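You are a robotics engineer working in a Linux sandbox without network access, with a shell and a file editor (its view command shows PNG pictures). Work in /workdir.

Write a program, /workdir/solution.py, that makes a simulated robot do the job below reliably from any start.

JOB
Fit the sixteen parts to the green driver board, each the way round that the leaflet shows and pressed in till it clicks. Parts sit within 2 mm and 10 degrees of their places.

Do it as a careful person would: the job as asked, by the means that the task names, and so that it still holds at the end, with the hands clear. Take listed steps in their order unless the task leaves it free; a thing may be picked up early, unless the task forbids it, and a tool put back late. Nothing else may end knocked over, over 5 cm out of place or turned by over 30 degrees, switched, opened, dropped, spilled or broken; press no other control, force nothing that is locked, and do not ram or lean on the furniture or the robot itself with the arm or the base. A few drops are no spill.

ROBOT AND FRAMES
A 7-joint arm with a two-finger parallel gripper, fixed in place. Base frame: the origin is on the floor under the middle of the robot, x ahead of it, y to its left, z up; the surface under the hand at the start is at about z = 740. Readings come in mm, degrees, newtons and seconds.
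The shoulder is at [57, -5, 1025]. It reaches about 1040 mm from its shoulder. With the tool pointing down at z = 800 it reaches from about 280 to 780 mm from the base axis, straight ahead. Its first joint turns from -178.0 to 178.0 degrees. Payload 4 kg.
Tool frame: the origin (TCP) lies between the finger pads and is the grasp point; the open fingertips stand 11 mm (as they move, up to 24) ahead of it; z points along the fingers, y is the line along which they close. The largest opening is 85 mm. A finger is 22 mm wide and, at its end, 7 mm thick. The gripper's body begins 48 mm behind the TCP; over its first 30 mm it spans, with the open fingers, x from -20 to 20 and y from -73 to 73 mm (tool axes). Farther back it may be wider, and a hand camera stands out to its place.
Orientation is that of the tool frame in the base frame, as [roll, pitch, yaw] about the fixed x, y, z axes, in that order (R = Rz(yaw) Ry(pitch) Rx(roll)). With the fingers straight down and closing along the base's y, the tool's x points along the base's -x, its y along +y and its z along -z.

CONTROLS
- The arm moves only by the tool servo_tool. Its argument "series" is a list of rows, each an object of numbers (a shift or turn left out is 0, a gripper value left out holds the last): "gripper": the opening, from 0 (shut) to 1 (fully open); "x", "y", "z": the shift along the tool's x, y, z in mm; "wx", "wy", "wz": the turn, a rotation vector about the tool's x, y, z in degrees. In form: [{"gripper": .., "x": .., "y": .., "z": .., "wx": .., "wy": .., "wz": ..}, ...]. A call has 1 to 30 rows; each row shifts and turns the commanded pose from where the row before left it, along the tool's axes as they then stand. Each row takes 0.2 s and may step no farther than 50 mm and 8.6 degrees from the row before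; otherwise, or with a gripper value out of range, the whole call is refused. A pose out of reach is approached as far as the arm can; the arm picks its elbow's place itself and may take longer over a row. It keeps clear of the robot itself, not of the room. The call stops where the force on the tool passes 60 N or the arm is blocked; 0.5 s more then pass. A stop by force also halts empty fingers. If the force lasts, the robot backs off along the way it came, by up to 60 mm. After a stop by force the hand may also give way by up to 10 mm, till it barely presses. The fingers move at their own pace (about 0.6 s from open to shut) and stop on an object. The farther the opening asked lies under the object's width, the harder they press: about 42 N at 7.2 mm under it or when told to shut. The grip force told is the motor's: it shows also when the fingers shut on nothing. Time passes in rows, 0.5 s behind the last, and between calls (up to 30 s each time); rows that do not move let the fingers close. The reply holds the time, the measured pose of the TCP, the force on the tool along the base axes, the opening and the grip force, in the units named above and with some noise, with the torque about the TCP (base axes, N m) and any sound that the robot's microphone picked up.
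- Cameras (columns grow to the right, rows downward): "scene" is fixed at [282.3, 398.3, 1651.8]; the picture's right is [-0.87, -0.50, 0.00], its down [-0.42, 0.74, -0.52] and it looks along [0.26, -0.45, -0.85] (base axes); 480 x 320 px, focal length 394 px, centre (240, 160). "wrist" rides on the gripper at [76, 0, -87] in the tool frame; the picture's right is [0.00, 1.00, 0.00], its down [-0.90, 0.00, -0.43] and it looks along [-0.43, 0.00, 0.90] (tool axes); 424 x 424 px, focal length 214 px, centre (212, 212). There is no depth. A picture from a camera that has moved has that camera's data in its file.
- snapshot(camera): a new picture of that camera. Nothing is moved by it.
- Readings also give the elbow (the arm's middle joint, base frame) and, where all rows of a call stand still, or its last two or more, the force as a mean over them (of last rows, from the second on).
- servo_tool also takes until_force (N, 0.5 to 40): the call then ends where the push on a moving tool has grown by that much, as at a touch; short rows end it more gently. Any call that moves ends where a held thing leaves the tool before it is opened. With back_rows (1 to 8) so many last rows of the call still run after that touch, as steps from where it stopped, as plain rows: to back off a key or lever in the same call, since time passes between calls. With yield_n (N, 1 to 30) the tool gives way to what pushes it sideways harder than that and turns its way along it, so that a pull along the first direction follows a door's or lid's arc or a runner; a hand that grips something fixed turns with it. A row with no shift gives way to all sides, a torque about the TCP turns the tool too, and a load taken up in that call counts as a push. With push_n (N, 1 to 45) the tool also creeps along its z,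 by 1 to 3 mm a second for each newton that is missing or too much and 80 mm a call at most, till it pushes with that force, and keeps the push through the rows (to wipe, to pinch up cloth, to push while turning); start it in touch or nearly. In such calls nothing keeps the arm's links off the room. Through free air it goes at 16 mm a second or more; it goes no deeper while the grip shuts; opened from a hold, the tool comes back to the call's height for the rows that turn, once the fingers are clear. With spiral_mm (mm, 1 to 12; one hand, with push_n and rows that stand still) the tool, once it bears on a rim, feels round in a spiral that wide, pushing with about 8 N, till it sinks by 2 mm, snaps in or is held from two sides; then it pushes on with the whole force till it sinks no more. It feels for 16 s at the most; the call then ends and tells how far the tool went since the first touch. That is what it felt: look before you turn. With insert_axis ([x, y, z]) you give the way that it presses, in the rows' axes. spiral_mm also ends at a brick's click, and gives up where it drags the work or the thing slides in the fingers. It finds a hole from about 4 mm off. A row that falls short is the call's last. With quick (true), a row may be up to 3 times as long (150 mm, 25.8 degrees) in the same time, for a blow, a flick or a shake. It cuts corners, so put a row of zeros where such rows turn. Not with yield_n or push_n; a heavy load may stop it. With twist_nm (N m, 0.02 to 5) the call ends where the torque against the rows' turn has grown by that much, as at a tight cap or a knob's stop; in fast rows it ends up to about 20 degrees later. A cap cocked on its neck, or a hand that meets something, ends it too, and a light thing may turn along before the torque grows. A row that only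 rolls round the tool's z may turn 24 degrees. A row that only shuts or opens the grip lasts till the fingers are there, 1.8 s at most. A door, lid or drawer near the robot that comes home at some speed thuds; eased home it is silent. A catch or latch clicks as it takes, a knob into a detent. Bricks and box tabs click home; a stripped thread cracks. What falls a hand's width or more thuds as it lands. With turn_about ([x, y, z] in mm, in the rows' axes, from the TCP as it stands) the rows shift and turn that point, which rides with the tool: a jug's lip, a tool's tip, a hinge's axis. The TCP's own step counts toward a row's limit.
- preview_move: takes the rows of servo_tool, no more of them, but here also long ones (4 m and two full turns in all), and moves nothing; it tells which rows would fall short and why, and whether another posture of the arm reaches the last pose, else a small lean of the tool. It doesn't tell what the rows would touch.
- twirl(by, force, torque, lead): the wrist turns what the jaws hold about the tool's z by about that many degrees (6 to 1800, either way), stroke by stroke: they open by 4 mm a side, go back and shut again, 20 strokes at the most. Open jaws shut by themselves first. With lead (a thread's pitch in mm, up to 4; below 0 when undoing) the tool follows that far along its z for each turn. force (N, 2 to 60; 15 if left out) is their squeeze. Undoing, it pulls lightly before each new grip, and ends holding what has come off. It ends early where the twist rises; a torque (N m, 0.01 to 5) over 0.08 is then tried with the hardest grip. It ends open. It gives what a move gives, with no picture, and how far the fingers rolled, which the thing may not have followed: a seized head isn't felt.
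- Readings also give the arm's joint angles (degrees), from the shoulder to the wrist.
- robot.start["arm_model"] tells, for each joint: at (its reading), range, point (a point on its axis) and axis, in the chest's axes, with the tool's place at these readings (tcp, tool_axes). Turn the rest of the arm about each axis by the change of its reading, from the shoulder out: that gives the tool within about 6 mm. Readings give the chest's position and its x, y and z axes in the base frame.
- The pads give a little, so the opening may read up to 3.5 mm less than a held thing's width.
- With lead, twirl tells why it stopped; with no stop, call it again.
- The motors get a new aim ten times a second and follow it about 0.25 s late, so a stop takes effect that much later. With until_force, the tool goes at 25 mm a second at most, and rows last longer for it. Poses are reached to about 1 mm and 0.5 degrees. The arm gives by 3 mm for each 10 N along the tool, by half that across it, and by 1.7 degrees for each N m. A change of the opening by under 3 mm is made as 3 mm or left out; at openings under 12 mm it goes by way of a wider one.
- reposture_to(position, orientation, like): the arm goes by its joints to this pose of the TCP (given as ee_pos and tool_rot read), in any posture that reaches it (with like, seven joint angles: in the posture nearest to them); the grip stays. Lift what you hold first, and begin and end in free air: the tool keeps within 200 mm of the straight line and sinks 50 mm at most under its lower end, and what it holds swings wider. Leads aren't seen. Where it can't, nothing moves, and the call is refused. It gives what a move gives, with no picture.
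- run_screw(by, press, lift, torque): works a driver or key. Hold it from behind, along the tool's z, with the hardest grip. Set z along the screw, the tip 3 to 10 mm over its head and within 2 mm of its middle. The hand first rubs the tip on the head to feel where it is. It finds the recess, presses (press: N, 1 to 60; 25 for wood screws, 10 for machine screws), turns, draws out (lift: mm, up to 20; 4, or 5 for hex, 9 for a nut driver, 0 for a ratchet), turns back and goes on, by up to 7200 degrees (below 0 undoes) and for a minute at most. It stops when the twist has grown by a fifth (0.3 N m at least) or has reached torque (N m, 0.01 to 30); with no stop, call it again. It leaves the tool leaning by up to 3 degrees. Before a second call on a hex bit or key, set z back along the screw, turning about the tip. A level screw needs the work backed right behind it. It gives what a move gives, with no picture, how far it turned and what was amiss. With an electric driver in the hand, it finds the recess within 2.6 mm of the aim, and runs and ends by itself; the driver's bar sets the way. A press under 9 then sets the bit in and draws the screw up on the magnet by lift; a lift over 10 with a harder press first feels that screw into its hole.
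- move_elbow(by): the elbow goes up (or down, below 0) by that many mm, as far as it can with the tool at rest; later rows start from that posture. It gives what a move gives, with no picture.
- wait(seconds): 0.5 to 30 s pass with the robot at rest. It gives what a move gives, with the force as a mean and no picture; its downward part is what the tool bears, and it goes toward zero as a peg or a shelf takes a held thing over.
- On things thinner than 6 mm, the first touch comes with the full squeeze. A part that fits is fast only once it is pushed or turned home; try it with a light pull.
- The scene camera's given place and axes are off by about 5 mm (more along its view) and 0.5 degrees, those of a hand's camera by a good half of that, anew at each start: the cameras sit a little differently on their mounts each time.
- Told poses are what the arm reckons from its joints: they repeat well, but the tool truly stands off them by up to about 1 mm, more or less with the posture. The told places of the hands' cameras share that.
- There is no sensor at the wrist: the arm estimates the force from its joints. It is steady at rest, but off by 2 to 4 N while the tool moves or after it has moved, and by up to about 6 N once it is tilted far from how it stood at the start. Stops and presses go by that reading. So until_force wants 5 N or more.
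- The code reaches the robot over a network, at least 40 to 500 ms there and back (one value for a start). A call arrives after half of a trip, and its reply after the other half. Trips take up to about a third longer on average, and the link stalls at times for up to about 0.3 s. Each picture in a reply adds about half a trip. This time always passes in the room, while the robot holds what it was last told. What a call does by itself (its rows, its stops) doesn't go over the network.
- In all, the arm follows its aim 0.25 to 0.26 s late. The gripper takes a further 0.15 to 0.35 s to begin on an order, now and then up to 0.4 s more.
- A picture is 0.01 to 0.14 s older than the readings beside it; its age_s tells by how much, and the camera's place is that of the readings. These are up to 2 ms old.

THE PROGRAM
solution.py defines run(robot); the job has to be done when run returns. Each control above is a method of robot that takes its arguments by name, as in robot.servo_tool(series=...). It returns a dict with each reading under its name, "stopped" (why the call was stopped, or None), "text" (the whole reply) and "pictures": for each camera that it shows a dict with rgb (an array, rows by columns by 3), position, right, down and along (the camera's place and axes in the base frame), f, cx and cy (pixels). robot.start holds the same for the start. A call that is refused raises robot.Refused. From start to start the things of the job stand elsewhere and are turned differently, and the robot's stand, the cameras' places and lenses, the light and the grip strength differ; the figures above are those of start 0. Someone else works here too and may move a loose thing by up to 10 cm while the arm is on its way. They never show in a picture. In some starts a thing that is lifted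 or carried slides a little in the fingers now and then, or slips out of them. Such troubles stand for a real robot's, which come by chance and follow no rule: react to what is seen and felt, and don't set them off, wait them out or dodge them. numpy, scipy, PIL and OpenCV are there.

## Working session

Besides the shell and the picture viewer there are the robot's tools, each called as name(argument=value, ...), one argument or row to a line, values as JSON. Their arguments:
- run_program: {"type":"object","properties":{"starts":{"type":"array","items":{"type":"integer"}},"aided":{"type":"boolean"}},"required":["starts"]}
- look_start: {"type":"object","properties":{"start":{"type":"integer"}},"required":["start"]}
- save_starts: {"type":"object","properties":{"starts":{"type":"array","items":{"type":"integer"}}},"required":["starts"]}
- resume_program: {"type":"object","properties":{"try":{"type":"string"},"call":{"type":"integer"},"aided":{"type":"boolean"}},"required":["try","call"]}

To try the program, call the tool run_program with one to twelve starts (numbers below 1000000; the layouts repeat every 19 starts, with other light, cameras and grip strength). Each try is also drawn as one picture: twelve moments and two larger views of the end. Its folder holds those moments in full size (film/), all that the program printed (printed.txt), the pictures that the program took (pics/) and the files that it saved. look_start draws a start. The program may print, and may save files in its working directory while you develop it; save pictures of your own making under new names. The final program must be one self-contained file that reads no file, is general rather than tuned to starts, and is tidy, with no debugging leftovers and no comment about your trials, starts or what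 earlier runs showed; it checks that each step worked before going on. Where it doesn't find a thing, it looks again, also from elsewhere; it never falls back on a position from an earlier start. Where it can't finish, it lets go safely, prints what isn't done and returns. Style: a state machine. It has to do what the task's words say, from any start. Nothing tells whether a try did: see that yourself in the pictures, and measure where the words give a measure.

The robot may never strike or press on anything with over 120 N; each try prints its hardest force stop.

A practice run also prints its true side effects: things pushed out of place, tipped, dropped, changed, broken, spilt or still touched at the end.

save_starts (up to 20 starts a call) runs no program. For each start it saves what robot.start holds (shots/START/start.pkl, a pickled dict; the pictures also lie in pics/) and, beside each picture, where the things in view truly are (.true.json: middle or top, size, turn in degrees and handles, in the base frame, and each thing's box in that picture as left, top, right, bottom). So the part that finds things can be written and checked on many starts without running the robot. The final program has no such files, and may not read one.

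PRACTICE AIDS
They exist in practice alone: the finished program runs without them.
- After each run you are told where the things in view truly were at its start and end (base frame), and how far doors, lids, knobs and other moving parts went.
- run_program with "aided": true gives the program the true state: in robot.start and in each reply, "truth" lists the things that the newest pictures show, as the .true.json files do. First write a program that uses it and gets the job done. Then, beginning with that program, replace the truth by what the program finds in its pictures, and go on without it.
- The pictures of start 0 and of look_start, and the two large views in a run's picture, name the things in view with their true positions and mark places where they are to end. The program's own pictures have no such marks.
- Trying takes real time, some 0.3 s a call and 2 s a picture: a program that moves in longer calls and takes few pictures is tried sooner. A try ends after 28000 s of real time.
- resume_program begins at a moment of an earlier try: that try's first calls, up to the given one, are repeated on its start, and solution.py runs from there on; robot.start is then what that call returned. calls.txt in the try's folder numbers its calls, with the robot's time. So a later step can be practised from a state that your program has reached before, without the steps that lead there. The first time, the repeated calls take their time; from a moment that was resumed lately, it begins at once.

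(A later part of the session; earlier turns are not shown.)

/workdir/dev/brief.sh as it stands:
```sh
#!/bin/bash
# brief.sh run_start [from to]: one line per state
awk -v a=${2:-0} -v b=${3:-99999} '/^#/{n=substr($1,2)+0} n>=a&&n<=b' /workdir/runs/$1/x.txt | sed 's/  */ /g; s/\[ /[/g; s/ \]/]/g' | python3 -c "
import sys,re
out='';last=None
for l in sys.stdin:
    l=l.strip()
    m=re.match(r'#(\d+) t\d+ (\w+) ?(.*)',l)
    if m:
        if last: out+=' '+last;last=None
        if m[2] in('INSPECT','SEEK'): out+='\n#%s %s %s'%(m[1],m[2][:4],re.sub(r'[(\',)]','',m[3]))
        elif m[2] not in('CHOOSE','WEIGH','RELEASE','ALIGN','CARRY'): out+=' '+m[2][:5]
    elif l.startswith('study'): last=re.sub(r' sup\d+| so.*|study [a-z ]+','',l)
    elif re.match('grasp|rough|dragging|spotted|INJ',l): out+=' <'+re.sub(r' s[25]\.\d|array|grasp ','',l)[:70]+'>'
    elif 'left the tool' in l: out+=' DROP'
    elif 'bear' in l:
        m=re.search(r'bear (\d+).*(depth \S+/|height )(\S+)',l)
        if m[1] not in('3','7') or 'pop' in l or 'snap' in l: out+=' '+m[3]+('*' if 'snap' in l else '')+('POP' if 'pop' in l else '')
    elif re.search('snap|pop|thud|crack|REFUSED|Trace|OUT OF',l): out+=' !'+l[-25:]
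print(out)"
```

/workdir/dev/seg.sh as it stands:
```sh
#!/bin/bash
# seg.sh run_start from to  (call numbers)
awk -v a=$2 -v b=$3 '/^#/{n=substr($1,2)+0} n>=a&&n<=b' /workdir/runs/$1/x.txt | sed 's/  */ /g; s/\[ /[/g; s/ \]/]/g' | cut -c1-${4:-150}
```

```bash
cd /workdir && cat src/i_grasp.py; dev/seg.sh 031_start4 510 600 200 | grep -v study; dev/seg.sh 031_start4 2533 2580 200 | grep -v study
```

```text
# --------------------------------------------------------------------------- choosing grasps

ENTRY = 4.0
REGRASP = 6.0
WIDE, NARROW = 5.0, 2.5

# The closing axis, the box between the two faces that the pads can bear on, and a cost.
FUSE_GRIPS = [(0, Solid("", 9.4, 2, (6.1, 19)), 0), (1, Solid("", 9.4, 2.2, (8, 19)), 1)]
GRIPS = {
    "controller": [(1, Solid("", 18.6, 9, (6, 10.1)), 0), (0, Solid("", (-23.8, 21.7), 4, (8.4, 12.5)), 3)],
    "chip": [(1, Solid("", 16.7, 8.2, (0, 6.8)), 0), (0, Solid("", 17.8, 6.9, (6, 10.2)), 1.5)],
    "capacitor": [(1, Solid("", 0.5, 7.8, (6, 29.6)), 0)],
    "power module": [(1, Solid("", 18.6, 10.15, (6, 10.3)), 0), (0, Solid("", 21.15, 10, (8.5, 10.3)), 3)],
    "driver": [(0, Solid("", 7.55, 9.9, (6, 10.2)), 0), (1, Solid("", 7.5, 10.05, (6, 10.2)), 0.6)],
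    "plug": [(0, Solid("", 7.8, (-7.35, 5.3), (6.1, 19.7)), 0), (1, Solid("", 7.8, (-7.35, 5.3), (6.1, 19.7)), 0.2),
             (2, Solid("", 6.8, 3.8, (0, 20)), 0.5)],
    "relay": [(1, Solid("", 14.2, 6.25, (6.2, 31.7)), 0), (0, Solid("", 14.2, 6.25, (6.2, 31.7)), 0.5), (2, Solid("", 11, 4, (0, 31.7)), 2)],
    "yellow fuse": FUSE_GRIPS,
    "red fuse": FUSE_GRIPS,
}
MODULE_TOPS = {"controller": (0, 0, 11.2), "chip": (0, 0, 10.3), "power module": (0, 0, 17), "driver": (0, 2.5, 20.6)}


@functools.cache
def stands(kind):
    """The poses in which a part stays when it is set down on the plane z = 0, each with a cost for being shaky."""
    shape, middle, found = SHAPES[kind], weight_middle(kind), []
    if kind == "capacitor":
        downs = [(turn(roll * Z) @ X, 20) for roll in range(0, 360, 15)] + [(Z, 20)]
    else:
        downs = []
        for down in shape.hull.equations[:, :3]:
            heights = (shape.tips - middle) @ down
            feet = ((shape.tips - middle) @ swing(down, -Z).T)[heights > heights.max() - 0.25, :2]
            margin = -spatial.ConvexHull(feet, qhull_options="QJ").equations[:, 2].max()
            downs.append((down, math.degrees(math.atan2(margin, heights.max()))))
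    for down, steadiness in sorted(downs, key=lambda d: -d[1]):
        if steadiness > 3 and all(angle_between(down, -pose.R[2]) > 12 for pose, _ in found):
            axes = swing(down, -Z)
            found.append((Pose(axes, [*-(axes @ middle)[:2], -(shape.tips @ axes[2]).min()]), 2 * max(12 / steadiness - 1, 0)))
    return found


class Grasps:
    """Many ways to hold one kind of part: tool axes and origins in the part's frame, widths and costs."""

    def __init__(self, kind):
        groups = []
        for (axis, faces, cost), roll in itertools.product(GRIPS[kind], range(0, 180, 15) if kind == "capacitor" else [0]):
            size, centre, rolled = faces.hi - faces.lo, (faces.hi + faces.lo) / 2, turn(roll * Z)
            spots = np.stack(np.meshgrid(*(np.linspace(-s / 2, s / 2, 1 if i == axis else 2 + int(s / 1.5)) * (i != axis) for i, s in enumerate(size))), -1).reshape(-1, 3)
            pitch = 0.8 if np.delete(size, axis).min() < 7 and kind != "capacitor" else 2.2
            across, back = (grid.ravel() for grid in np.meshgrid(np.arange(-15, 16, 1.5 if "fuse" in kind else 3), np.arange(-8, 14, pitch)))
            for angle, side in itertools.product(np.arange(0, 360, 7.5), (0, 180)):
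                axes = np.roll(np.eye(3), 1 - axis, 1) @ turn(angle * Y) @ turn(side * Z)
                inset = np.minimum(11 - np.abs(spots @ axes[:, 0] + across[:, None]), back[:, None] - spots @ axes[:, 2])
                bearing = np.clip(inset - 0.5, 1e-6, 1)
                bearing /= bearing.sum(1, keepdims=True)
                contact, depth = bearing @ spots, inset.max(1)
                spread = np.sqrt(np.maximum(bearing @ (spots ** 2).sum(1) - (contact ** 2).sum(1), 0))
                costs = cost + 3 / (spread + 1) + 12 / (spread + 1) ** 2 + 4 / np.clip(depth, 1, 8) + 0.12 * np.linalg.norm(np.delete(contact + centre, axis, 1)[:, :-1], axis=1)
                costs += 0.04 * np.linalg.norm(contact + centre - weight_middle(kind), axis=1)
                origins = centre - np.outer(across, axes[:, 0]) - np.outer(pad_tip(size[axis]) - back, axes[:, 2])
                good = (depth > 2.2) & (costs < costs.min() + 4)
                groups.append((np.tile(rolled @ axes, (good.sum(), 1, 1)), origins[good] @ rolled.T, np.full(good.sum(), size[axis].round(1)),
                               costs[good], np.full(good.sum(), len(groups))))
        self.axes, self.origins, self.widths, self.costs, self.families = (np.concatenate(column) for column in zip(*groups))
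        self.on_level = np.array([self.handling(pose, None, WIDE) for pose, _ in stands(kind)], "f4")

    def handling(self, pose, obstacles, slack, chosen=slice(None), **options):
        return handling(pose.R @ self.axes[chosen], pose @ self.origins[chosen], self.widths[chosen], obstacles, slack, **options)


grasps_of = functools.cache(Grasps)


def handling(axes, origins, widths, obstacles, slack, thorough=True, lift=40):
    """The costs of tool poses at which the fingers open or shut; inf where the hand has no room or cannot reach.

    Without obstacles the ground is the plane z = 0, anywhere within reach.
    """
    tilt, slope = np.degrees(np.arccos(np.clip(-axes[:, 2, 2], -1, 1))), np.degrees(np.arcsin(np.minimum(np.abs(axes[:, 2, 1]), 1)))
    costs = np.where((tilt < 63) & (slope < 46), (tilt / 36) ** 2 + (slope / 24) ** 2, np.inf)
    if obstacles:
        live = np.isfinite(costs)
        costs[live] += 0.5 * np.maximum(*(awkwardness(axes[live], origins[live] + height * Z) for height in (0, lift)))
    passes = (True, False) if obstacles and thorough else (True,)
    for width, sparse in itertools.product(np.unique(widths), passes):
        live = np.nonzero(np.isfinite(costs) & (widths == width))[0]
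        fingers, rest = hand_points(width, slack, sparse)
        if obstacles:
            gap, room, elbow_room = (obstacles.room(relief, points, axes[live], origins[live]) for relief, points in (
                (obstacles.fine, fingers), (obstacles.coarse, rest), (obstacles.coarse, hand_points(width, slack, True)[0])))
        else:
            gap, room = ((axes[live, 2] @ points.T).min(1) + origins[live, 2] for points in (fingers, rest))
            elbow_room = gap
        costs[live[(gap < -0.8) | (room < 5)]] = np.inf
        if sparse == passes[-1]:
            costs[live] += 0.35 * np.maximum(2.2 - gap, 0) ** 2 + (np.maximum(16 - room, 0) / 8) ** 2 + 0.25 * np.clip(-elbow_room, 0, 3)
    return costs


def entry_pose(socket, twin):
    """The pose on the board down to which the fingers need room to bring a part."""
    return Pose(twin, socket.mouth.t - ENTRY * Z)


class Plan:
    """What each grasp still costs until the part is in the socket, setting it down to change the grasp where that helps."""

    def __init__(self, socket, board, obstacles):
        self.socket, self.kind, self.board, self.grasps = socket, socket.kind, board, grasps_of(socket.kind)
        grasps, shaky = self.grasps, np.array([cost for _, cost in stands(self.kind)])
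        self.after = finish = np.min([grasps.handling(board @ entry_pose(socket, twin), obstacles, 0, lift=30) for twin in twins(self.kind)], 0)
        for _ in range(3):
            self.from_stand = REGRASP + shaky + (grasps.on_level + (grasps.costs + self.after)).min(1)
            self.after = np.minimum(finish, (grasps.on_level + self.from_stand[:, None]).min(0))

    def first_grasp(self, pose, obstacles, doubt):
        """The best grasp on a part at this pose, as (cost, tool pose in the part's frame, width, slack), or None."""
        grasps, options = self.grasps, []
        prospect = grasps.costs + self.after + doubt * RANDOM.random(grasps.families.max() + 1)[grasps.families]
        for slack, extra in ((WIDE, 0), (NARROW, 1.5)):
            costs = prospect + extra + grasps.handling(pose, obstacles, slack, thorough=False)
            for chosen in np.array_split(np.argsort(costs)[:np.isfinite(costs).sum()], 12):
                if len(chosen) and (not options or costs[chosen[0]] < min(option[0] for option in options)):
                    exact = prospect[chosen] + extra + grasps.handling(pose, obstacles, slack, chosen)
                    best = chosen[exact.argmin()]
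                    options.append((exact.min(), Pose(grasps.axes[best], grasps.origins[best]), grasps.widths[best], slack))
        return min((option for option in options if np.isfinite(option[0])), key=lambda option: option[0], default=None)

    def entry(self, hold, width, obstacles):
        """The cost and the twin with which a part that sits at hold in the tool goes into the socket."""
        tools = [self.board @ entry_pose(self.socket, twin) @ hold.inv() for twin in twins(self.kind)]
        costs = handling(np.array([t.R for t in tools]), np.array([t.t + 1.5 * Z for t in tools]), np.full(len(tools), width), obstacles, 0, lift=25)
        return costs.min(), twins(self.kind)[costs.argmin()]

    def staging(self, hold, width, spots, obstacles, doubt):
        """The cost and the pose at which to set down a held part for a better grasp."""
        grasps, tool, options = self.grasps, hold.inv(), [(math.inf, None)]
        poses = [pose for pose, _ in stands(self.kind)]
        costs = self.from_stand + doubt * RANDOM.random(len(poses)) + handling(
            np.array([p.R @ tool.R for p in poses]), np.array([p @ tool.t + 1.5 * Z for p in poses]), np.full(len(poses), width), None, WIDE)
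        for stand in np.argsort(costs)[:min(3, np.isfinite(costs).sum())]:
            places = [Pose(turn(yaw * Z), spot) @ poses[stand] for spot in spots for yaw in range(0, 360, 15)]
            axes, origins = np.array([p.R for p in places]), np.array([p.t for p in places])
            total = handling(axes @ tool.R, origins + axes @ tool.t + 1.5 * Z, np.full(len(places), width), obstacles, WIDE)
            prospect = grasps.on_level[stand] + grasps.costs + self.after
            order = np.argsort(prospect)[:np.isfinite(prospect).sum()]
            nexts = order[np.sort(np.unique(grasps.families[order], return_index=True)[1])[:10]]
            total += np.min([grasps.costs[g] + self.after[g] + handling(axes @ grasps.axes[g], origins + axes @ grasps.origins[g], np.full(
                len(places), grasps.widths[g]), obstacles, WIDE, thorough=False) for g in nexts], 0)
            total += REGRASP + stands(self.kind)[stand][1] + np.repeat(np.linspace(0, 0.6, len(spots)), 24) + doubt * RANDOM.random(len(places))
            options.append((total.min(), places[total.argmin()]))
        return min(options, key=lambda option: option[0])


def rough_grasp(part, obstacles, doubt):
    """A level squeeze across the part as it lies, good enough to move it: (cost, tool pose in its frame, width, slack) or None."""
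    points, middle = part.pose @ lattice(part.shape.solids, 2.5), part.pose @ weight_middle(part.kind)
    extents = np.array([np.ptp(points @ pointing_down(yaw)[:, 1]) for yaw in range(180)])
    askew, options = extents / ndimage.minimum_filter1d(extents, 91, mode="wrap") - 1, []
    for yaw in extents.argmin() + np.arange(0, 360, 10):
        if askew[yaw % 180] > 0.25 + 0.03 * doubt:
            continue
        closing, extent = pointing_down(yaw)[:, 1], extents[yaw % 180]
        width, centre = 2.0 * math.ceil(extent / 2), (points @ closing).min() + extent / 2
        axes = np.repeat([pointing_down(yaw) @ turn(lean * Y) for lean in range(-50, 51, 10)], 9, 0)
        tips = middle + (centre - middle @ closing) * closing + axes[:, :, 0] * np.tile(np.arange(-12, 13, 3), 11)[:, None]
        origins = tips + axes[:, :, 2] * (5 - pad_tip(width))
        origins[:, 2] += np.maximum(0.4 - obstacles.room(obstacles.fine, hand_points(width, NARROW)[0], axes, origins), 0)
        local = (points - origins[:, None]) @ axes
        inset = np.minimum(11 - np.abs(local[..., 0]), pad_tip(width) - local[..., 2])
        depth = np.minimum(*(np.where(side * local[..., 1] > width / 4, inset, -9).max(1) for side in (1, -1)))
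        share = np.clip(inset, 0, 1).mean(1)
        costs = np.where(depth > 1.8, 8 / np.clip(depth, 1, 8) + 3 * (1 - share) + 14 * askew[yaw % 180] + width / 15, np.inf)
        live = np.isfinite(costs)
        costs[live] += handling(axes[live], origins[live], np.full(live.sum(), width), obstacles, NARROW)
        best = costs.argmin()
        options.append((costs[best] + doubt * RANDOM.random(), part.pose.inv() @ Pose(axes[best], origins[best]), width, NARROW))
    return min((option for option in options if np.isfinite(option[0])), key=lambda option: option[0], default=None)


def free_spots(ground, obstacles, near, doubtful, count=8):
    """Level places with room around them, in easy reach and away from doubtful places, the best first."""
    heights = obstacles.exact.under(FIELD).astype("f4")
    disc = cv2.getStructuringElement(cv2.MORPH_ELLIPSE, (17, 17))
    around = cv2.dilate(heights, cv2.getStructuringElement(cv2.MORPH_ELLIPSE, (45, 45))) - heights
    level = (cv2.dilate(heights, disc) - cv2.erode(heights, disc) < 1) & (heights < FOAM + 1) & ~grow(~ground.open, 18)
    costs = np.abs(np.linalg.norm(FIELD - SHOULDER[:2], axis=2) - 490) / 50 + np.linalg.norm(FIELD - near[:2], axis=2) / 250 + np.minimum(around, 35) / 20
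    costs += (heights < TRAY - 1) + 2 * sum(np.linalg.norm(FIELD - place[:2], axis=2) < 50 for place in doubtful)
    costs, spots = np.where(level, costs, np.inf), []
    while len(spots) < count and np.isfinite(costs.min()):
        cell = np.unravel_index(costs.argmin(), costs.shape)
        spots.append(np.array([*FIELD[cell], heights[cell]]))
        costs[np.linalg.norm(FIELD - FIELD[cell], axis=2) < 60] = np.inf
    return spots


def setting_down(tool, points, spots, width, obstacles):
    """A tool pose, turned only about the vertical, that sets a held part with these points down on one of the spots."""
    lowest = (np.vstack([points, hand_points(width, WIDE, True)[0]]) @ tool.R[2]).min()
    axes = np.array([turn(yaw * Z) @ tool.R for _ in spots for yaw in range(0, 360, 15)])
    origins = np.repeat(spots, 24, 0) - (axes @ points.mean(0)) * (1, 1, 0) - lowest * Z
    costs = handling(axes, origins + Z, np.full(len(axes), width), obstacles, WIDE) + np.repeat(np.linspace(0, 1, len(spots)), 24)
    best = (costs - np.einsum("nij,ij->n", axes, tool.R) / 4).argmin()
    return Pose(axes[best], origins[best])


def poking(point, obstacles, near, gap=0, stroke=0 * Z):
    """The cost and the pose, near these axes, with which the shut fingertips or one open one bear on a point and go along a stroke."""
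    leans = [0 * Z] + [leaning(angle, bearing_of(point) + side) for angle in (10, 20, 30, 42) for side in (0, 45, -45, 90, -90)]
    axes = np.array([pointing_down(yaw_and_lean(near)[0] + yaw, lean) for lean in leans for yaw in range(0, 360, 15)])
    middle, half = ((0, gap / 2 + 3.5), (11, 3.5)) if gap else (0, (11, 7))
    lowest = np.c_[middle + np.clip(axes[:, 2, :2] * -10, -1, 1) * half, np.full(len(axes), pad_tip(gap))]
    origins = point - np.einsum("nij,nj->ni", axes, lowest)
    costs = gap / 50 + 12 * (1 + axes[:, 2, 2]) - np.einsum("nij,ij->n", axes, near) / 4
    shares = np.linspace(0, 1, 1 + math.ceil(np.linalg.norm(stroke) / 10))
    for share in shares:
        live = np.isfinite(costs)
        costs[live] += handling(axes[live], origins[live] + share * stroke, np.full(live.sum(), gap), obstacles, 0, lift=25) / len(shares)
    return costs.min(), Pose(axes[costs.argmin()], origins[costs.argmin()])


def dragging(part, board, ground, obstacles, doubt):
    """How a fingertip on a part can slide it to more open ground: (cost, tool pose, opening, level shift) or None."""
    points, middle = part.pose @ lattice(part.shape.solids, 1.5), part.pose @ weight_middle(part.kind)
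    top = max(points[np.linalg.norm((points - middle)[:, :2], axis=1) < 4], key=lambda point: point[2])
    core, heading = middle + (points[::7] - middle) * (0.7, 0.7, 1), math.degrees(math.atan2(board.R[1, 0], board.R[0, 0]))
    ring, strokes = np.array([turn(bearing * Z) @ X * radius for bearing in range(0, 360, 20) for radius in (14, 22, 30)]), []
    for bearing, length in itertools.product(heading + np.arange(0, 360, 15), (18, 32, 50, 72)):
        shift = turn(bearing * Z) @ X * length
        place, path = middle + shift, core + np.linspace(0, 1, length // 3)[1:, None, None] * shift
        if obstacles.exact.clearance(path).min() > -2 and ground.is_open(place + ring * 1.5).all():
            crowding = np.clip(obstacles.exact.under(place + ring) - obstacles.exact.under(path[-1]).min(), 0, 12).mean()
            strokes.append((crowding + max(np.linalg.norm(place[:2]) - 650, 0) / 40 + length / 60 + doubt * RANDOM.random() / 3, shift))
    for cost, shift in sorted(strokes, key=lambda stroke: stroke[0])[:20]:
        options = [(*poking(top, obstacles, pointing_down(heading), gap, shift), gap, shift) for gap in (0, 28, 44, 60, 76)]
        if np.isfinite((best := min(options, key=lambda option: option[0]))[0]):
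            return best
    return None


def viewpoint(place, obstacles, start, earlier, distance):
    """A tool pose from which the camera sees a place from a new side, at least this far off and not far from start."""
    leans = [0 * Z] + [leaning(angle, bearing_of(place)) for angle in (15, 30, 42)]
    turns = np.array([pointing_down(yaw, lean) for lean in leans for yaw in np.arange(0, 360, 30) + RANDOM.uniform(0, 30)] + [start.R])
    lines = np.array([CAMERA_IN_TOOL.R @ unit(np.array([u, v, 1])) for u in (0, -0.45, 0.45) for v in (-0.15, -0.4, -0.62)])
    axes, rays = np.repeat(turns, len(lines), 0), (turns @ lines.T).transpose(0, 2, 1).reshape(-1, 3)
    axes, rays = axes[rays[:, 2] < -0.62], rays[rays[:, 2] < -0.62]
    points = np.vstack(hand_points(OPEN, 0, True))
    lowest = ((points - CAMERA_IN_TOOL.t) @ axes[:, 2].T).min(0)
    lengths = np.maximum((max(BOARD_TOP + 22, place[2] + 25) - lowest - place[2]) / -rays[:, 2], distance)
    axes, rays, lengths = np.tile(axes, (2, 1, 1)), np.tile(rays, (2, 1)), np.r_[lengths, lengths + 25]
    origins = place - rays * lengths[:, None] - axes @ CAMERA_IN_TOOL.t
    costs = lengths / 50 + 0.4 * awkwardness(axes, origins + 15 * Z) + np.linalg.norm(origins - start.t, axis=1) / 400
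    costs += np.arccos(np.clip((np.einsum("nij,ij->n", axes, start.R) - 1) / 2, -1, 1)) / 3
    costs += 4 * (obstacles.exact.clearance(place - rays[:, None] * np.arange(20, 110, 3)[:, None]) < 6)
    for view in earlier:
        costs += 3 * np.exp(-(np.degrees(np.arccos(np.clip(rays @ unit(place - view.camera.t), -1, 1))) / 40) ** 2)
    for best in np.argsort(costs)[:np.isfinite(costs).sum()]:
        pose = Pose(axes[best], origins[best])
        if obstacles.coarse.clearance(pose @ np.vstack(hand_points(OPEN, 0))) > 12:
            return pose
    return None
#510 t935 INSPECT ('driver', 5)
#531 t981 PICK 
 grasp 27.1 w20.1 s5.0 tilt+1
 #535 seen [-0. 0.6 -0.2] sup360 mis0.27
 at grip: planned gap 2.1 now 2.1 sunk -0.1/-0.2
 grip ask18.6 gap20.8 f7.7
 grip ask0.0 gap20.8 f36.4
#542 t1003 WEIGH 
 #544 hand [-0.1 0.1 -0.8] [0.2 -0. -0.2] gap 20.5
 staging 24.6 (array([537.9, -180.6, 759.]), 'down', array([1. , -0. , 0.3]), '+0')
#544 t1003 STAGE 
 #548 hand [-0.1 0. -0.8] [0.2 0. -0.2] gap 20.5
 #550 servo [537.8 -186.3 775.2] F [-0.6 2. 0.7] gap 20.5 stopped in row 10: TOUCH 
#553 t1018 INSPECT ('driver', 5)
#576 t1055 PICK 
 grasp 27.1 w20.1 s5.0 tilt+1
 #580 seen [0.1 -0. 0.] sup366 mis0.26
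 at grip: planned gap 2.2 now 2.9 sunk 0.0/0.1
 grip ask18.6 gap20.5 f5.5
 grip ask0.0 gap20.5 f36.2
#587 t1075 WEIGH 
 #589 hand [-0.1 0.1 -1.] [0. -0. 0.] gap 20.5
 staging 24.6 (array([537.9, -180.6, 759.]), 'down', array([1. , -0. , 0.3]), '+0')
#589 t1075 STAGE 
 #593 hand [-0.1 0.1 -1.] [0. -0. 0.] gap 20.5
 #595 servo [538.2 -186. 775.9] F [-0.1 1.4 0.4] gap 20.5 stopped in row 9: TOUCH 
#598 t1090 INSPECT ('driver', 5)
#2533 t4592 CHOOSE 
#2533 t4592 INSPECT ('driver', 6)
#2555 t4637 PICK 
 grasp 19.0 w20.1 s5.0 tilt-46
 #2558 seen [-0.4 0. 0.] sup281 mis0.39
 at grip: planned gap 2.7 now 2.6 sunk -0.6/-0.5
 grip ask18.6 gap20.5 f7.1
 grip ask0.0 gap20.5 f36.0
#2565 t4658 WEIGH 
 #2566 hand [0.5 0.1 0.5] [0. -0.1 -0.] gap 20.5
 staging 10.7 (array([541.9, -205.1, 749.]), 'down', array([-0., -0., -1.]), '+60')
#2566 t4658 STAGE 
 #2571 hand [0.1 0. -0.] [-0.6 0. 0.8] gap 20.5
 #2573 servo [529.9 -226.2 770.4] F [-1. 1.6 0.8] gap 20.5 stopped in row 12: TOUCH 
#2576 t4680 INSPECT ('driver', 6)
```

```bash
cd /workdir && for s in 6 7 8 10 11 13 16; do echo "== $s"; dev/brief.sh 031_start$s | cut -c1-250 | sed 's/INSP //; s/ VERIF$//; s/INSER/I/g; s/PICK //; s/\[[^]]*\] //; s/lead/l/; s/mis/m/' | grep -vE '^#[0-9]+ [a-z ]+[0-9]+ [0-9] tilt[0-9]+ m[0-9.]+ l[0-9.]+ <[^>]*> I[-0-9. ]*(\*| VERIF PRESS [-0-9. ]*\*)$' ; done
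```

```text
== 6
 SURVE <spotted [('relay', [527, -225, 765]), ('power ', [755, 33, 759]), ('co>
#66 controller 0 3 tilt0 m0.23 l0.50 <2.3 w18.0 tilt-7> I -1.2 0.0* LOST
#112 SEEK controller 0 <spotted [('contro', [473, 71, 774])]>
#134 controller 0 3 tilt0 m0.34 l0.45 <1.8 w18.0 tilt+0> !.9 1.9 -2.8] gap 18.6 pop I 0.4 -0.0 1.4 3.3*
#178 chip 1 6 tilt179 m0.27 l0.00 <30.9 w16.4 tilt-29> STAGE
#224 chip 1 6 tilt90 m0.35 l0.05 <16.2 w16.4 tilt+45> STAGE
#265 chip 1 3 tilt0 m0.21 l0.31 <3.5 w35.6 tilt+0> DROP I -3.3 -3.0 -2.8 -2.6 LOST
#303 SEEK chip 1
#326 SEEK chip 1 <spotted [('chip', [526, 89, 775])]>
#512 driver 4 6 tilt0 m0.42 l0.86 <1.8 w15.1 tilt+0> I 4.9 3.0 3.0 3.1 I 0.1 -2.0 -1.1 3.5 3.6 VERIF PRESS 1.7 2.3*
#592 driver 5 6 tilt20 m0.67 l0.92 <2.3 w15.1 tilt+13> ! way there; nothing moved ! way there; nothing moved ! way there; nothing moved PUT_A
#697 driver 6 3 tilt0 m0.25 l0.71 <3.2 w15.1 tilt+14> I 5.4 5.5 5.7 5.7 VERIF 3 [560.2 45. 777.] tilt0 mis0.44 lead1.00 PRESS 1.6 0.5*
#760 driver 7 3 tilt131 m0.16 l0.33 <None> <rough 6.6 w28.0 tilt+19> PUT_A DROP LOST
#784 SEEK driver 7 <spotted [('driver', [819, 127, 748])]>
#796 driver 7 3 tilt133 m0.27 l0.18 <28.8 w15.1 tilt+16> STAGE
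#828 driver 7 3 tilt178 m0.40 l0.11 <20.4 w15.1 tilt-30> STAGE
#1218 relay 15 3 tilt0 m0.19 l0.83 <1.0 w12.5 tilt+0> I -1.9 -1.6 2.5* VERIF REVIE LEAVE
== 7
 SURVE <spotted [('relay', [646, -230, 772]), ('relay', [761, 1, 765]), ('powe>
#157 capacitor 2 3 tilt90 m0.22 l0.19 <29.4 w15.6 tilt+7> STAGE
#189 capacitor 2 3 tilt90 m0.24 l0.25 <26.6 w15.6 tilt+18> STAGE
#219 capacitor 2 3 tilt90 m0.22 l0.17 <17.2 w15.6 tilt+12> STAGE
#249 capacitor 2 4 tilt90 m0.26 l0.15 <7.5 w15.6 tilt+60> I 1.1 2.1 2.2 2.2 I 0.4 2.2 2.3 2.3 I 0.5 0.5 0.6 0.5 I 1.1 2.1 2.2 2.2 PUT_A
#513 driver 5 6 tilt108 m0.62 l0.95 <23.7 w20.1 tilt-48> STAGE DROP PUT_A LOST
#548 SEEK driver 5 <spotted [('driver', [487, 321, 749])]>
#615 driver 6 6 tilt1 m0.54 l0.92 <4.2 w15.1 tilt+6> ! way there; nothing moved ! way there; nothing moved ! way there; nothing moved PUT_A
#719 driver 7 6 tilt24 m0.57 l0.70 <12.3 w20.1 tilt-34> STAGE
#951 plug 11 3 tilt88 m0.15 l0.30 <14.4 w15.6 tilt+23> STAGE
#1026 yellow fuse 12 6 tilt87 m0.46 l0.29 <None> <rough 8.2 w20.0 tilt+0> PUT_A
#1069 yellow fuse 12 6 tilt88 m0.39 l0.28 <19.3 w18.8 tilt-8> STAGE
#1167 red fuse 13 6 tilt89 m0.29 l0.32 <18.7 w18.8 tilt+6> STAGE
#1208 red fuse 13 6 tilt88 m0.38 l0.22 <9.8 w18.8 tilt+51> PUT_A
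#1247 red fuse 13 6 tilt86 m0.35 l0.22 <10.0 w18.8 tilt+41> PUT_A
#1380 relay 15 3 tilt1 m0.18 l1.00 <1.0 w12.5 tilt+1> I 0.6 2.6 3.8 6.6* VERIF REVIE LEAVE
== 8
 SURVE <spotted [('power ', [768, -61, 760]), ('relay', [755, -161, 772]), ('c>
#297 driver 5 3 tilt103 m0.27 l0.49 <27.9 w20.1 tilt+16> STAGE
#327 driver 5 3 tilt106 m0.33 l0.52 <27.1 w20.1 tilt+1> STAGE
#358 driver 5 6 tilt106 m0.49 l0.70 <19.7 w20.1 tilt-46> STAGE ! way there; nothing moved ! way there; nothing moved ! way there; nothing moved
#406 driver 5 3 tilt0 m0.38 l1.00 <1.8 w15.1 tilt+0> I 4.5 4.8 5.0* !.3 0.1 -0.1] gap 19.6 pop VERIF PRESS 1.7 0.4*
#512 driver 7 3 tilt0 m0.45 l0.78 <4.1 w15.1 tilt+22> I 4.5 4.6 4.7 4.7 VERIF 3 [567. -48.7 777.8] tilt0 mis0.41 lead0.94 PRESS 1.8 0.4*
#624 plug 9 3 tilt0 m0.23 l0.27 <1.5 w15.6 tilt+0> I -0.3 -0.4 -0.4 -0.4 I 0.8 1.9 3.4 6.2*
#724 plug 11 3 tilt0 m0.15 l0.15 <1.5 w12.6 tilt+0> ! way there; nothing moved ! way there; nothing moved ! way there; nothing moved PUT_A
#814 yellow fuse 12 6 tilt88 m0.31 l0.22 <9.5 w18.8 tilt+50> I -3.4 -1.9 -1.7 -1.6 I -3.5 -1.7 -1.6 -1.5 I -2.2 -1.6 -1.5 -1.4 I -3.5 -1.8 -1.7 -1.3 PUT_A
#917 yellow fuse 12 6 tilt88 m0.28 l0.23 <9.3 w18.8 tilt+50> PUT_A
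#1123 relay 15 6 tilt90 m0.38 l0.40 <13.8 w28.4 tilt+0> STAGE
#1165 relay 15 6 tilt90 m0.26 l0.51 <5.8 w28.4 tilt+45> I 0.0 2.2 3.0 6.1* VERIF REVIE PRESS -0.1 -0.8 -1.1 SETTL REVIE LEAVE
== 10
 SURVE <spotted [('relay', [794, 63, 766]), ('contro', [741, 166, 762]), ('pow>
#155 capacitor 2 5 tilt89 m0.23 l0.10 <None> <rough 5.1 w30.0 tilt-19> PUT_A
#690 yellow fuse 12 6 tilt88 m0.38 l0.30 <18.4 w18.8 tilt-6> STAGE
#793 red fuse 13 3 tilt87 m0.15 l0.37 <19.2 w18.8 tilt+5> STAGE
#909 relay 15 3 tilt1 m0.17 l0.98 <1.5 w12.5 tilt-15> I -2.9 -1.3 2.4* VERIF REVIE LEAVE
== 11
 SURVE <spotted [('relay', [705, 60, 766]), ('power ', [770, -80, 757]), ('rel>
#163 capacitor 2 6 tilt90 m0.21 l0.01 <22.2 w15.6 tilt+20> STAGE
#266 power module 3 3 tilt1 m0.41 l0.66 <2.5 w20.3 tilt+7>
#280 power module 3 <spotted [('power ', [733, -29, 757])]> 2 tilt89 sup-669 m0.32 l0.01
#436 driver 6 3 tilt132 m0.19 l0.29 <32.3 w15.1 tilt+10> STAGE
#469 driver 6 4 tilt179 m0.24 l0.38 <23.2 w15.1 tilt-30> STAGE
#703 plug 10 3 tilt88 m0.09 l0.25 <14.6 w15.6 tilt+2> STAGE
#815 yellow fuse 12 6 tilt87 m0.36 l0.28 <19.3 w18.8 tilt-5> PUT_A
#854 yellow fuse 12 6 tilt86 m0.40 l0.21 <19.2 w18.8 tilt-4> PUT_A
#895 yellow fuse 12 6 tilt85 m0.34 l0.24 <20.4 w18.8 tilt+3> STAGE
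#940 yellow fuse 12 6 tilt88 m0.32 l0.23 <11.7 w18.8 tilt-43> I -2.6 -2.6 -2.3 0.8 1.8 DROP PUT_A LOST
#990 SEEK yellow fuse 12 <spotted [('yellow', [610, -8, 776])]>
#1009 yellow fuse 12 3 tilt24 m0.24 l0.26 <3.7 w18.8 tilt+9> <rough 6.5 w22.0 tilt+9> PUT_A
#1048 yellow fuse 12 6 tilt87 m0.28 l0.27 <20.6 w18.8 tilt-5> STAGE
#1146 red fuse 13 3 tilt133 m0.13 l0.22 <24.4 w18.8 tilt+1> STAGE
#1231 relay 14 3 tilt0 m0.15 l0.81 <1.0 w12.5 tilt+0> DROP PUT_A LOST
#1251 SEEK relay 14 <spotted [('relay', [706, 60, 764])]>
#1281 relay 14 3 tilt0 m0.22 l0.89 <1.0 w12.5 tilt+0> PUT_A
#1319 relay 14 3 tilt0 m0.16 l0.86 <1.8 w12.5 tilt+0> DROP LOST
#1344 SEEK relay 14 <spotted [('relay', [577, -86, 762])]>
#1371 relay 14 6 tilt89 m0.29 l0.44 <5.9 w12.5 tilt-37> I 0.9 1.3 1.3 2.3 I 1.0 1.4 1.7 6.6*
#1439 relay 15 3 tilt1 m0.23 l0.79 <1.0 w12.5 tilt-1> I 0.1 1.9 5.1* VERIF REVIE LEAVE
== 13
 SURVE <spotted [('relay', [709, -303, 770]), ('power ', [763, -28, 759]), ('c> <spotted [('plug', [607, 333, 749])]>
#138 capacitor 2 6 tilt178 m0.26 l0.03 <18.6 w15.6 tilt-38> STAGE
#179 capacitor 2 6 tilt90 m0.27 l0.08 <10.1 w15.6 tilt+60> I 0.8 2.4 2.4 2.5 I 0.8 1.7 1.7 1.8 I 1.0 1.7 1.8 1.9 I 0.9 1.7 1.7 1.8 PUT_A
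#288 capacitor 2 6 tilt90 m0.32 l0.03 <10.0 w15.6 tilt-31> I 0.7 0.7 0.8 1.0 I 1.1 1.3 1.3 1.2 I 1.7 2.1 2.3 2.4 I 1.9 2.0 2.1 2.2 PUT_A
#495 driver 4 6 tilt1 m0.60 l0.95 <1.8 w15.1 tilt-1> I 5.1 2.6 PUT_A
#663 driver 6 6 tilt0 m0.53 l1.05 <1.8 w15.1 tilt+0> I 4.5 4.6 4.6 4.7 VERIF 3 [566.9 -88.8 777.4] tilt0 mis0.54 lead1.12 PRESS 2.0 0.5*
#731 driver 7 6 tilt106 m0.47 l0.80 <20.8 w20.1 tilt-46> STAGE
#778 driver 7 6 tilt1 m0.49 l1.11 <1.8 w15.1 tilt-1> I 4.8 5.6 5.7 5.7 !1 0.2 -0.8] gap 19.6 snap
#868 plug 9 3 tilt90 m0.11 l1.00 <13.5 w15.6 tilt-1> STAGE
#1032 yellow fuse 12 6 tilt87 m0.37 l0.27 <9.7 w18.8 tilt+42> DROP LOST
#1068 SEEK yellow fuse 12 <spotted [('yellow', [536, -259, 751])]>
#1129 red fuse 13 3 tilt87 m0.26 l0.33 <18.8 w18.8 tilt+5> STAGE
#1251 relay 15 3 tilt0 m0.19 l0.91 <2.2 w12.5 tilt-15> I 0.5 1.2 3.2 5.8* VERIF REVIE LEAVE
== 16
 SURVE <spotted [('relay', [721, -72, 766]), ('power ', [767, -130, 760]), ('c>
#233 driver 4 4 tilt106 m0.41 l0.62 <20.3 w20.1 tilt-46> STAGE
#609 yellow fuse 12 6 tilt87 m0.28 l0.25 <18.8 w18.8 tilt-4> PUT_A
#739 relay 14 3 tilt0 m0.15 l0.89 <1.0 w12.5 tilt+0> PUT_A
#776 relay 14 3 tilt1 m0.25 l0.84 <1.7 w28.4 tilt+1> PUT_A
#852 relay 15 6 tilt0 m0.27 l0.79 <1.0 w12.5 tilt+0> PUT_A
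#904 relay 15 6 tilt0 m0.25 l0.81 <1.2 w12.5 tilt-7> I 0.4 2.3 6.1* VERIF REVIE LEAVE
```

View /workdir/runs/031_start4/film.png

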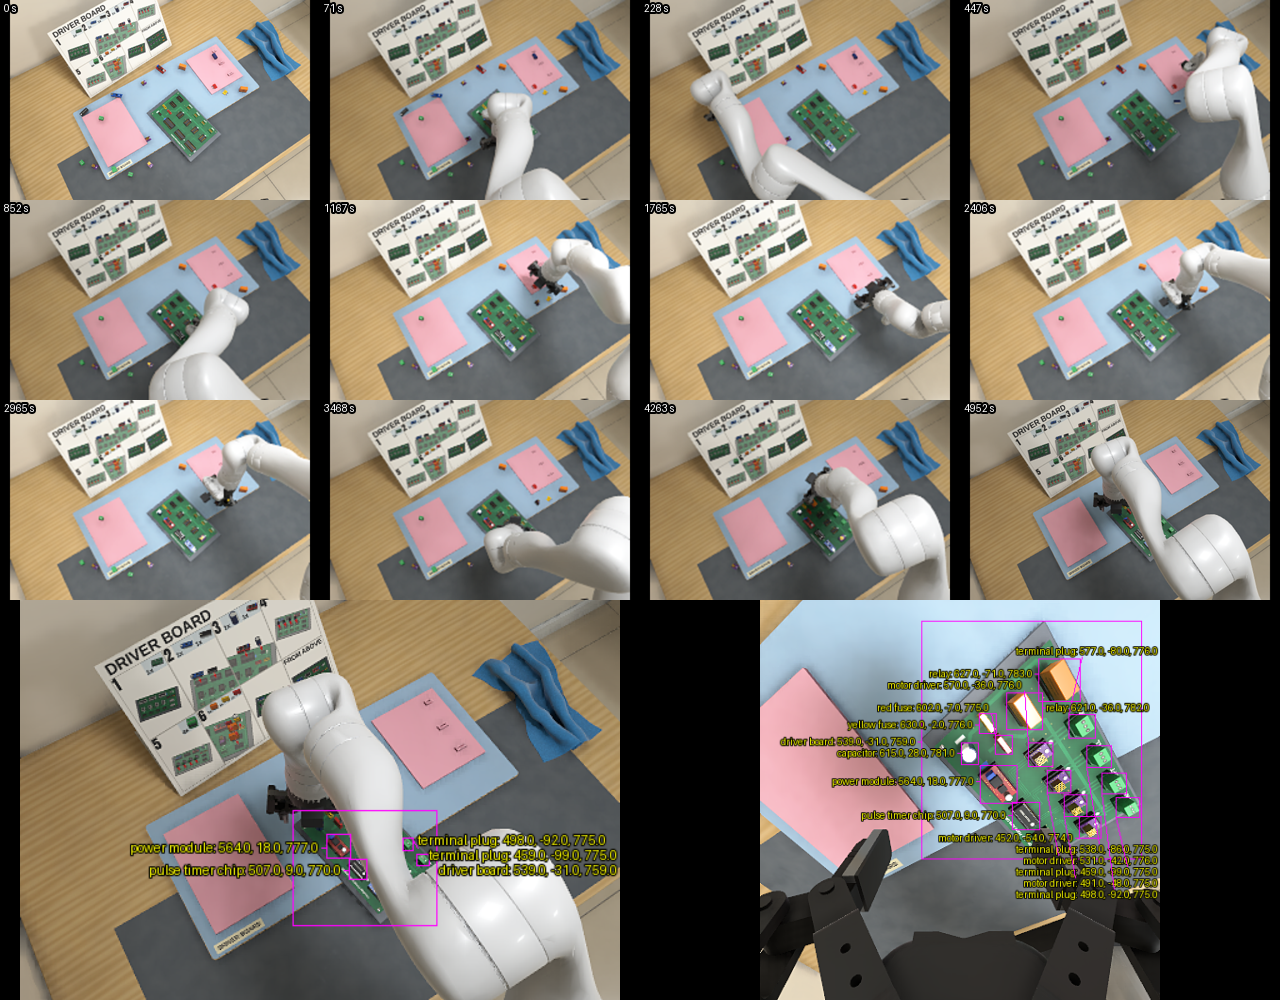

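```bash
cd /workdir && dev/seg.sh 031_start6 66 112 210 | grep -v study; dev/seg.sh 031_start6 265 303 210 | grep -v study;  dev/seg.sh 031_start6 592 650 250 | grep -v study
```

```text
#66 t70 CHOOSE 
#66 t70 INSPECT ('controller', 0)
 cannot [732.8 84.5 805.8] +0 [12.5 64.3 16.7 43.7 164.6 -73.6 175.4] -> [796.2 201.8 813.] -42 row 1, 2, 3, 4, 5, 6, 7, 8, 9, 10, 11, 12, 13, 14 (row 1: joint 5, 7 at 
 cannot [732.8 84.5 805.8] +0 [12.5 64.3 16.7 43.7 164.6 -73.6 175.4] -> [796.2 201.8 813.] -42 row 1, 2, 3, 4, 5, 6, 7, 8, 9, 10, 11, 12, 13, 14 (row 1: joint 5, 7 at 
 cannot [732.8 84.5 805.8] +0 [12.5 64.3 16.7 43.7 164.6 -73.6 175.4] -> [796.2 201.8 813.] -42 row 1, 2, 3, 4, 5, 6, 7, 8, 9, 10, 11, 12, 13, 14 (row 1: joint 5, 7 at 
 cannot [732.8 84.5 805.8] +0 [12.5 64.3 16.7 43.7 164.6 -73.6 175.4] -> [796.2 201.8 813.] -42 row 1, 2, 3, 4, 5, 6, 7, 8, 9, 10, 11, 12, 13, 14 (row 1: joint 5, 7 at 
 #81 repos [600.1 147.6 901.3] F [2.4 1.7 -1.] gap 85.1 
#84 t106 PICK 
 grasp 2.3 w18.0 s5.0 tilt-7
 cannot [796.2 201.7 812.6] -42 [20.9 54.2 7.4 82.8 -32.9 1.5 -150.] -> [769.7 145.8 794.4] -7 row 5, 6 (row 5: joint 7 at its end (1 is at the shoulder); short by 8.0
 #89 seen [0.2 0.2 0.] sup1129 mis0.29
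 at grip: planned gap 6.2 now 7.4 sunk 0.7/0.8
 grip ask16.5 gap18.2 f5.7
 grip ask0.0 gap18.2 f27.2
#96 t128 WEIGH 
 #97 hand [-0. -0.1 -0.1] [-0.1 0.1 0.] gap 18.2
#97 t128 CARRY 
 #100 hand [0.2 -0. 1.3] [0.2 -0. -0.3] gap 18.2
 local [0. -0.1 -0.3] [-0. 0.2 -0.] n9 mis0.14
 offset [0. 1.7 28.9] [0.4 0.1 0.]
#100 t134 ALIGN 
 #103 hand [0.2 -0.1 1.4] [-0. -0.1 -0.1] gap 18.2
 local [0.1 -0.1 0.] [-0. 0.1 -0.] n7 mis0.15
 offset [-0.5 0.8 4.3] [-0.1 0.1 -0.2]
#107 t141 INSERT 
 #109 bear 5 [0.2 0.1] depth 0.3/-1.2 [-0.6 0.4 -0.2] F [-0.1 0.5 5.7] g18.2 
 #110 bear 11 [2.1 3.2] depth 1.5/0.0 [-0.1 0.3 0.2] F [0.7 6.2 9.6] g0.0 tip4.3 snap 
 #111 bear 7 [1.7 1.9] depth 1.2/-0.3 [-0.1 0.3 0.1] F [-0.5 1.5 1.2] g0.0 tip4.3 stopped in row 9: the held thing left th
#111 t153 LOST 
#112 t154 SEEK ('controller', 0)
 spotted [('contro', [473, 71, 774])]
#265 t402 INSPECT ('chip', 1)
#275 t417 PICK 
 grasp 3.5 w35.6 s5.0 tilt+0
 #279 seen [-0.1 0.3 -0.] sup772 mis0.13
 at grip: planned gap 5.6 now 7.0 sunk 0.3/0.4
 grip ask34.1 gap36.1 f4.3
 grip ask0.0 gap36.1 f28.3
#286 t434 WEIGH 
 #288 hand [-0.1 -0.2 -0.9] [-0.3 0.2 0.4] gap 36.1
#288 t434 CARRY 
 #291 hand [0.1 -0.2 1.2] [-0.1 0. 0.1] gap 36.1
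 local [0.7 -0.3 -0.1] [0.1 -0. 0.] n9 mis0.10
 offset [-0.2 0.3 28.2] [0.1 0. 0.6]
#291 t438 ALIGN 
 #294 hand [0.1 -0.2 1.2] [-0.1 0. 0.2] gap 36.1
 local [0.7 -0.3 -0.] [0.1 0. 0.] n9 mis0.15
 offset [0.6 0.4 3.9] [0.1 -0.1 0.]
 #295 servo [525.8 89.4 804.5] F [0.3 1.2 -1.4] gap 8.4 stopped in row 3: the held thing left the tool 
#296 t444 INSERT 
 #298 bear 5 [0.6 -0.3] depth -2.1/-3.3 [-0.6 -0.4 0.1] F [-2.4 1.1 4.2] g0.0 
 #299 bear 11 [0.8 -0.4] depth -1.8/-3.0 [-0.6 -0.6 0.1] F [-3. 1.2 11.1] g0.0 
 #300 bear 17 [0.8 -0.3] depth -1.6/-2.8 [-0.6 -0.8 0.1] F [-3.2 1.2 16.6] g0.0 
 #301 bear 24 [0.9 -0.4] depth -1.4/-2.6 [-0.6 -0.8 0.1] F [-5.4 1.4 23.8] g0.0 
 #302 bear 7 [0.9 -0.4] depth -1.7/-2.9 [-0.6 -0.6 0.1] F [-2. 1.2 7.2] g0.0 
#302 t460 LOST 
#303 t462 SEEK ('chip', 1)
#592 t900 CHOOSE 
#592 t900 INSPECT ('driver', 5)
#616 t947 PICK 
 grasp 2.3 w15.1 s5.0 tilt+13
 #620 seen [-0.4 -0. 0.1] sup323 mis0.36
 at grip: planned gap 5.7 now 6.6 sunk 0.4/0.4
 grip ask13.6 gap15.6 f4.9
 grip ask0.0 gap15.6 f29.6
#627 t968 WEIGH 
 #629 hand [0.1 -0.1 -1.7] [-0.2 0.3 0.1] gap 15.6
#629 t968 CARRY 
 cannot [524.4 312. 813.9] +13 [77.7 69.6 83.8 97. 102.9 -69.8 -150.3] -> [521.8 30.9 830.4] -7 row 9, 10, 11, 12 (row 9: joint 7 at its end (1 is at the shoulder); sho
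 cannot [524.4 312. 813.9] +13 [77.7 69.6 83.8 97. 102.9 -69.8 -150.3] -> [521.8 30.9 830.4] -7 row 10, 11, 12 (row 10: joint 6, 7 at its end (1 is at the shoulder); sh
 cannot [524.4 312. 813.9] +13 [77.7 69.6 83.8 97. 102.9 -69.8 -150.3] -> [521.8 30.9 830.4] -7 row 4, 5, 6, 7, 8, 9, 10, 11, 12 (row 4: joint 7 at its end (1 is at the
 cannot [524.4 312. 813.9] +13 [77.7 69.6 83.8 97. 102.9 -69.8 -150.3] -> [521.8 30.9 830.4] -7 row 11, 12 (row 11: joint 6, 7 at its end (1 is at the shoulder); short 
 REFUSED reposture_to it found no way there; nothing moved
 REFUSED reposture_to it found no way there; nothing moved
 REFUSED reposture_to it found no way there; nothing moved
 cannot [524.4 312. 913.8] +13 [78.6 61.7 90.9 91. 112.6 -77.9 -155.4] -> [521.8 30.9 830.4] -7 row 9, 10, 11, 12 (row 9: joint 7 at its end (1 is at the shoulder); sho
 cannot [524.4 312. 913.8] +13 [78.6 61.7 90.9 91. 112.6 -77.9 -155.4] -> [521.8 30.9 830.4] -7 row 10, 11, 12 (row 10: joint 6, 7 at its end (1 is at the shoulder); sh
 cannot [524.4 312. 913.8] +13 [78.6 61.7 90.9 91. 112.6 -77.9 -155.4] -> [521.8 30.9 830.4] -7 row 4, 5, 6, 7, 8, 9, 10, 11, 12 (row 4: joint 7 at its end (1 is at the
 cannot [524.4 312. 913.8] +13 [78.6 61.7 90.9 91. 112.6 -77.9 -155.4] -> [521.8 30.9 830.4] -7 row 11, 12 (row 11: joint 6, 7 at its end (1 is at the shoulder); short 
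#639 t971 PUT_ASIDE 
 #645 servo [408.7 336.3 772.9] F [1.1 -0.9 0.] gap 15.6 stopped in row 9: TOUCH 
#648 t982 INSPECT ('driver', 5)
 cannot [409.1 335.9 807.2] +13 [95.8 71.5 88.6 108.3 105.5 -69.6 -171.9] -> [350.5 351.4 805.6] +0 row 2, 3 (row 2: joint 7 at its end (1 is at the shoulder); short by 5.0
 cannot [409.1 335.9 807.2] +13 [95.8 71.5 88.6 108.3 105.5 -69.6 -171.9] -> [350.5 351.4 805.6] +0 row 8 (row 8: joint 6, 7 at its end (1 is at the shoulder); short by 17.
 cannot [409.1 335.9 807.2] +13 [95.8 71.5 88.6 108.3 105.5 -69.6 -171.9] -> [350.5 351.4 805.6] +0 row 2, 3, 4 (row 2: joint 7 at its end (1 is at the shoulder); short by 
 cannot [409.1 335.9 807.2] +13 [95.8 71.5 88.6 108.3 105.5 -69.6 -171.9] -> [350.5 351.4 805.6] +0 row 8 (row 8: joint 7 at its end (1 is at the shoulder); short by 23.0 m
 #655 repos [350.4 351.5 893.6] F [-0.5 0.1 -3.4] gap 25.5 
```

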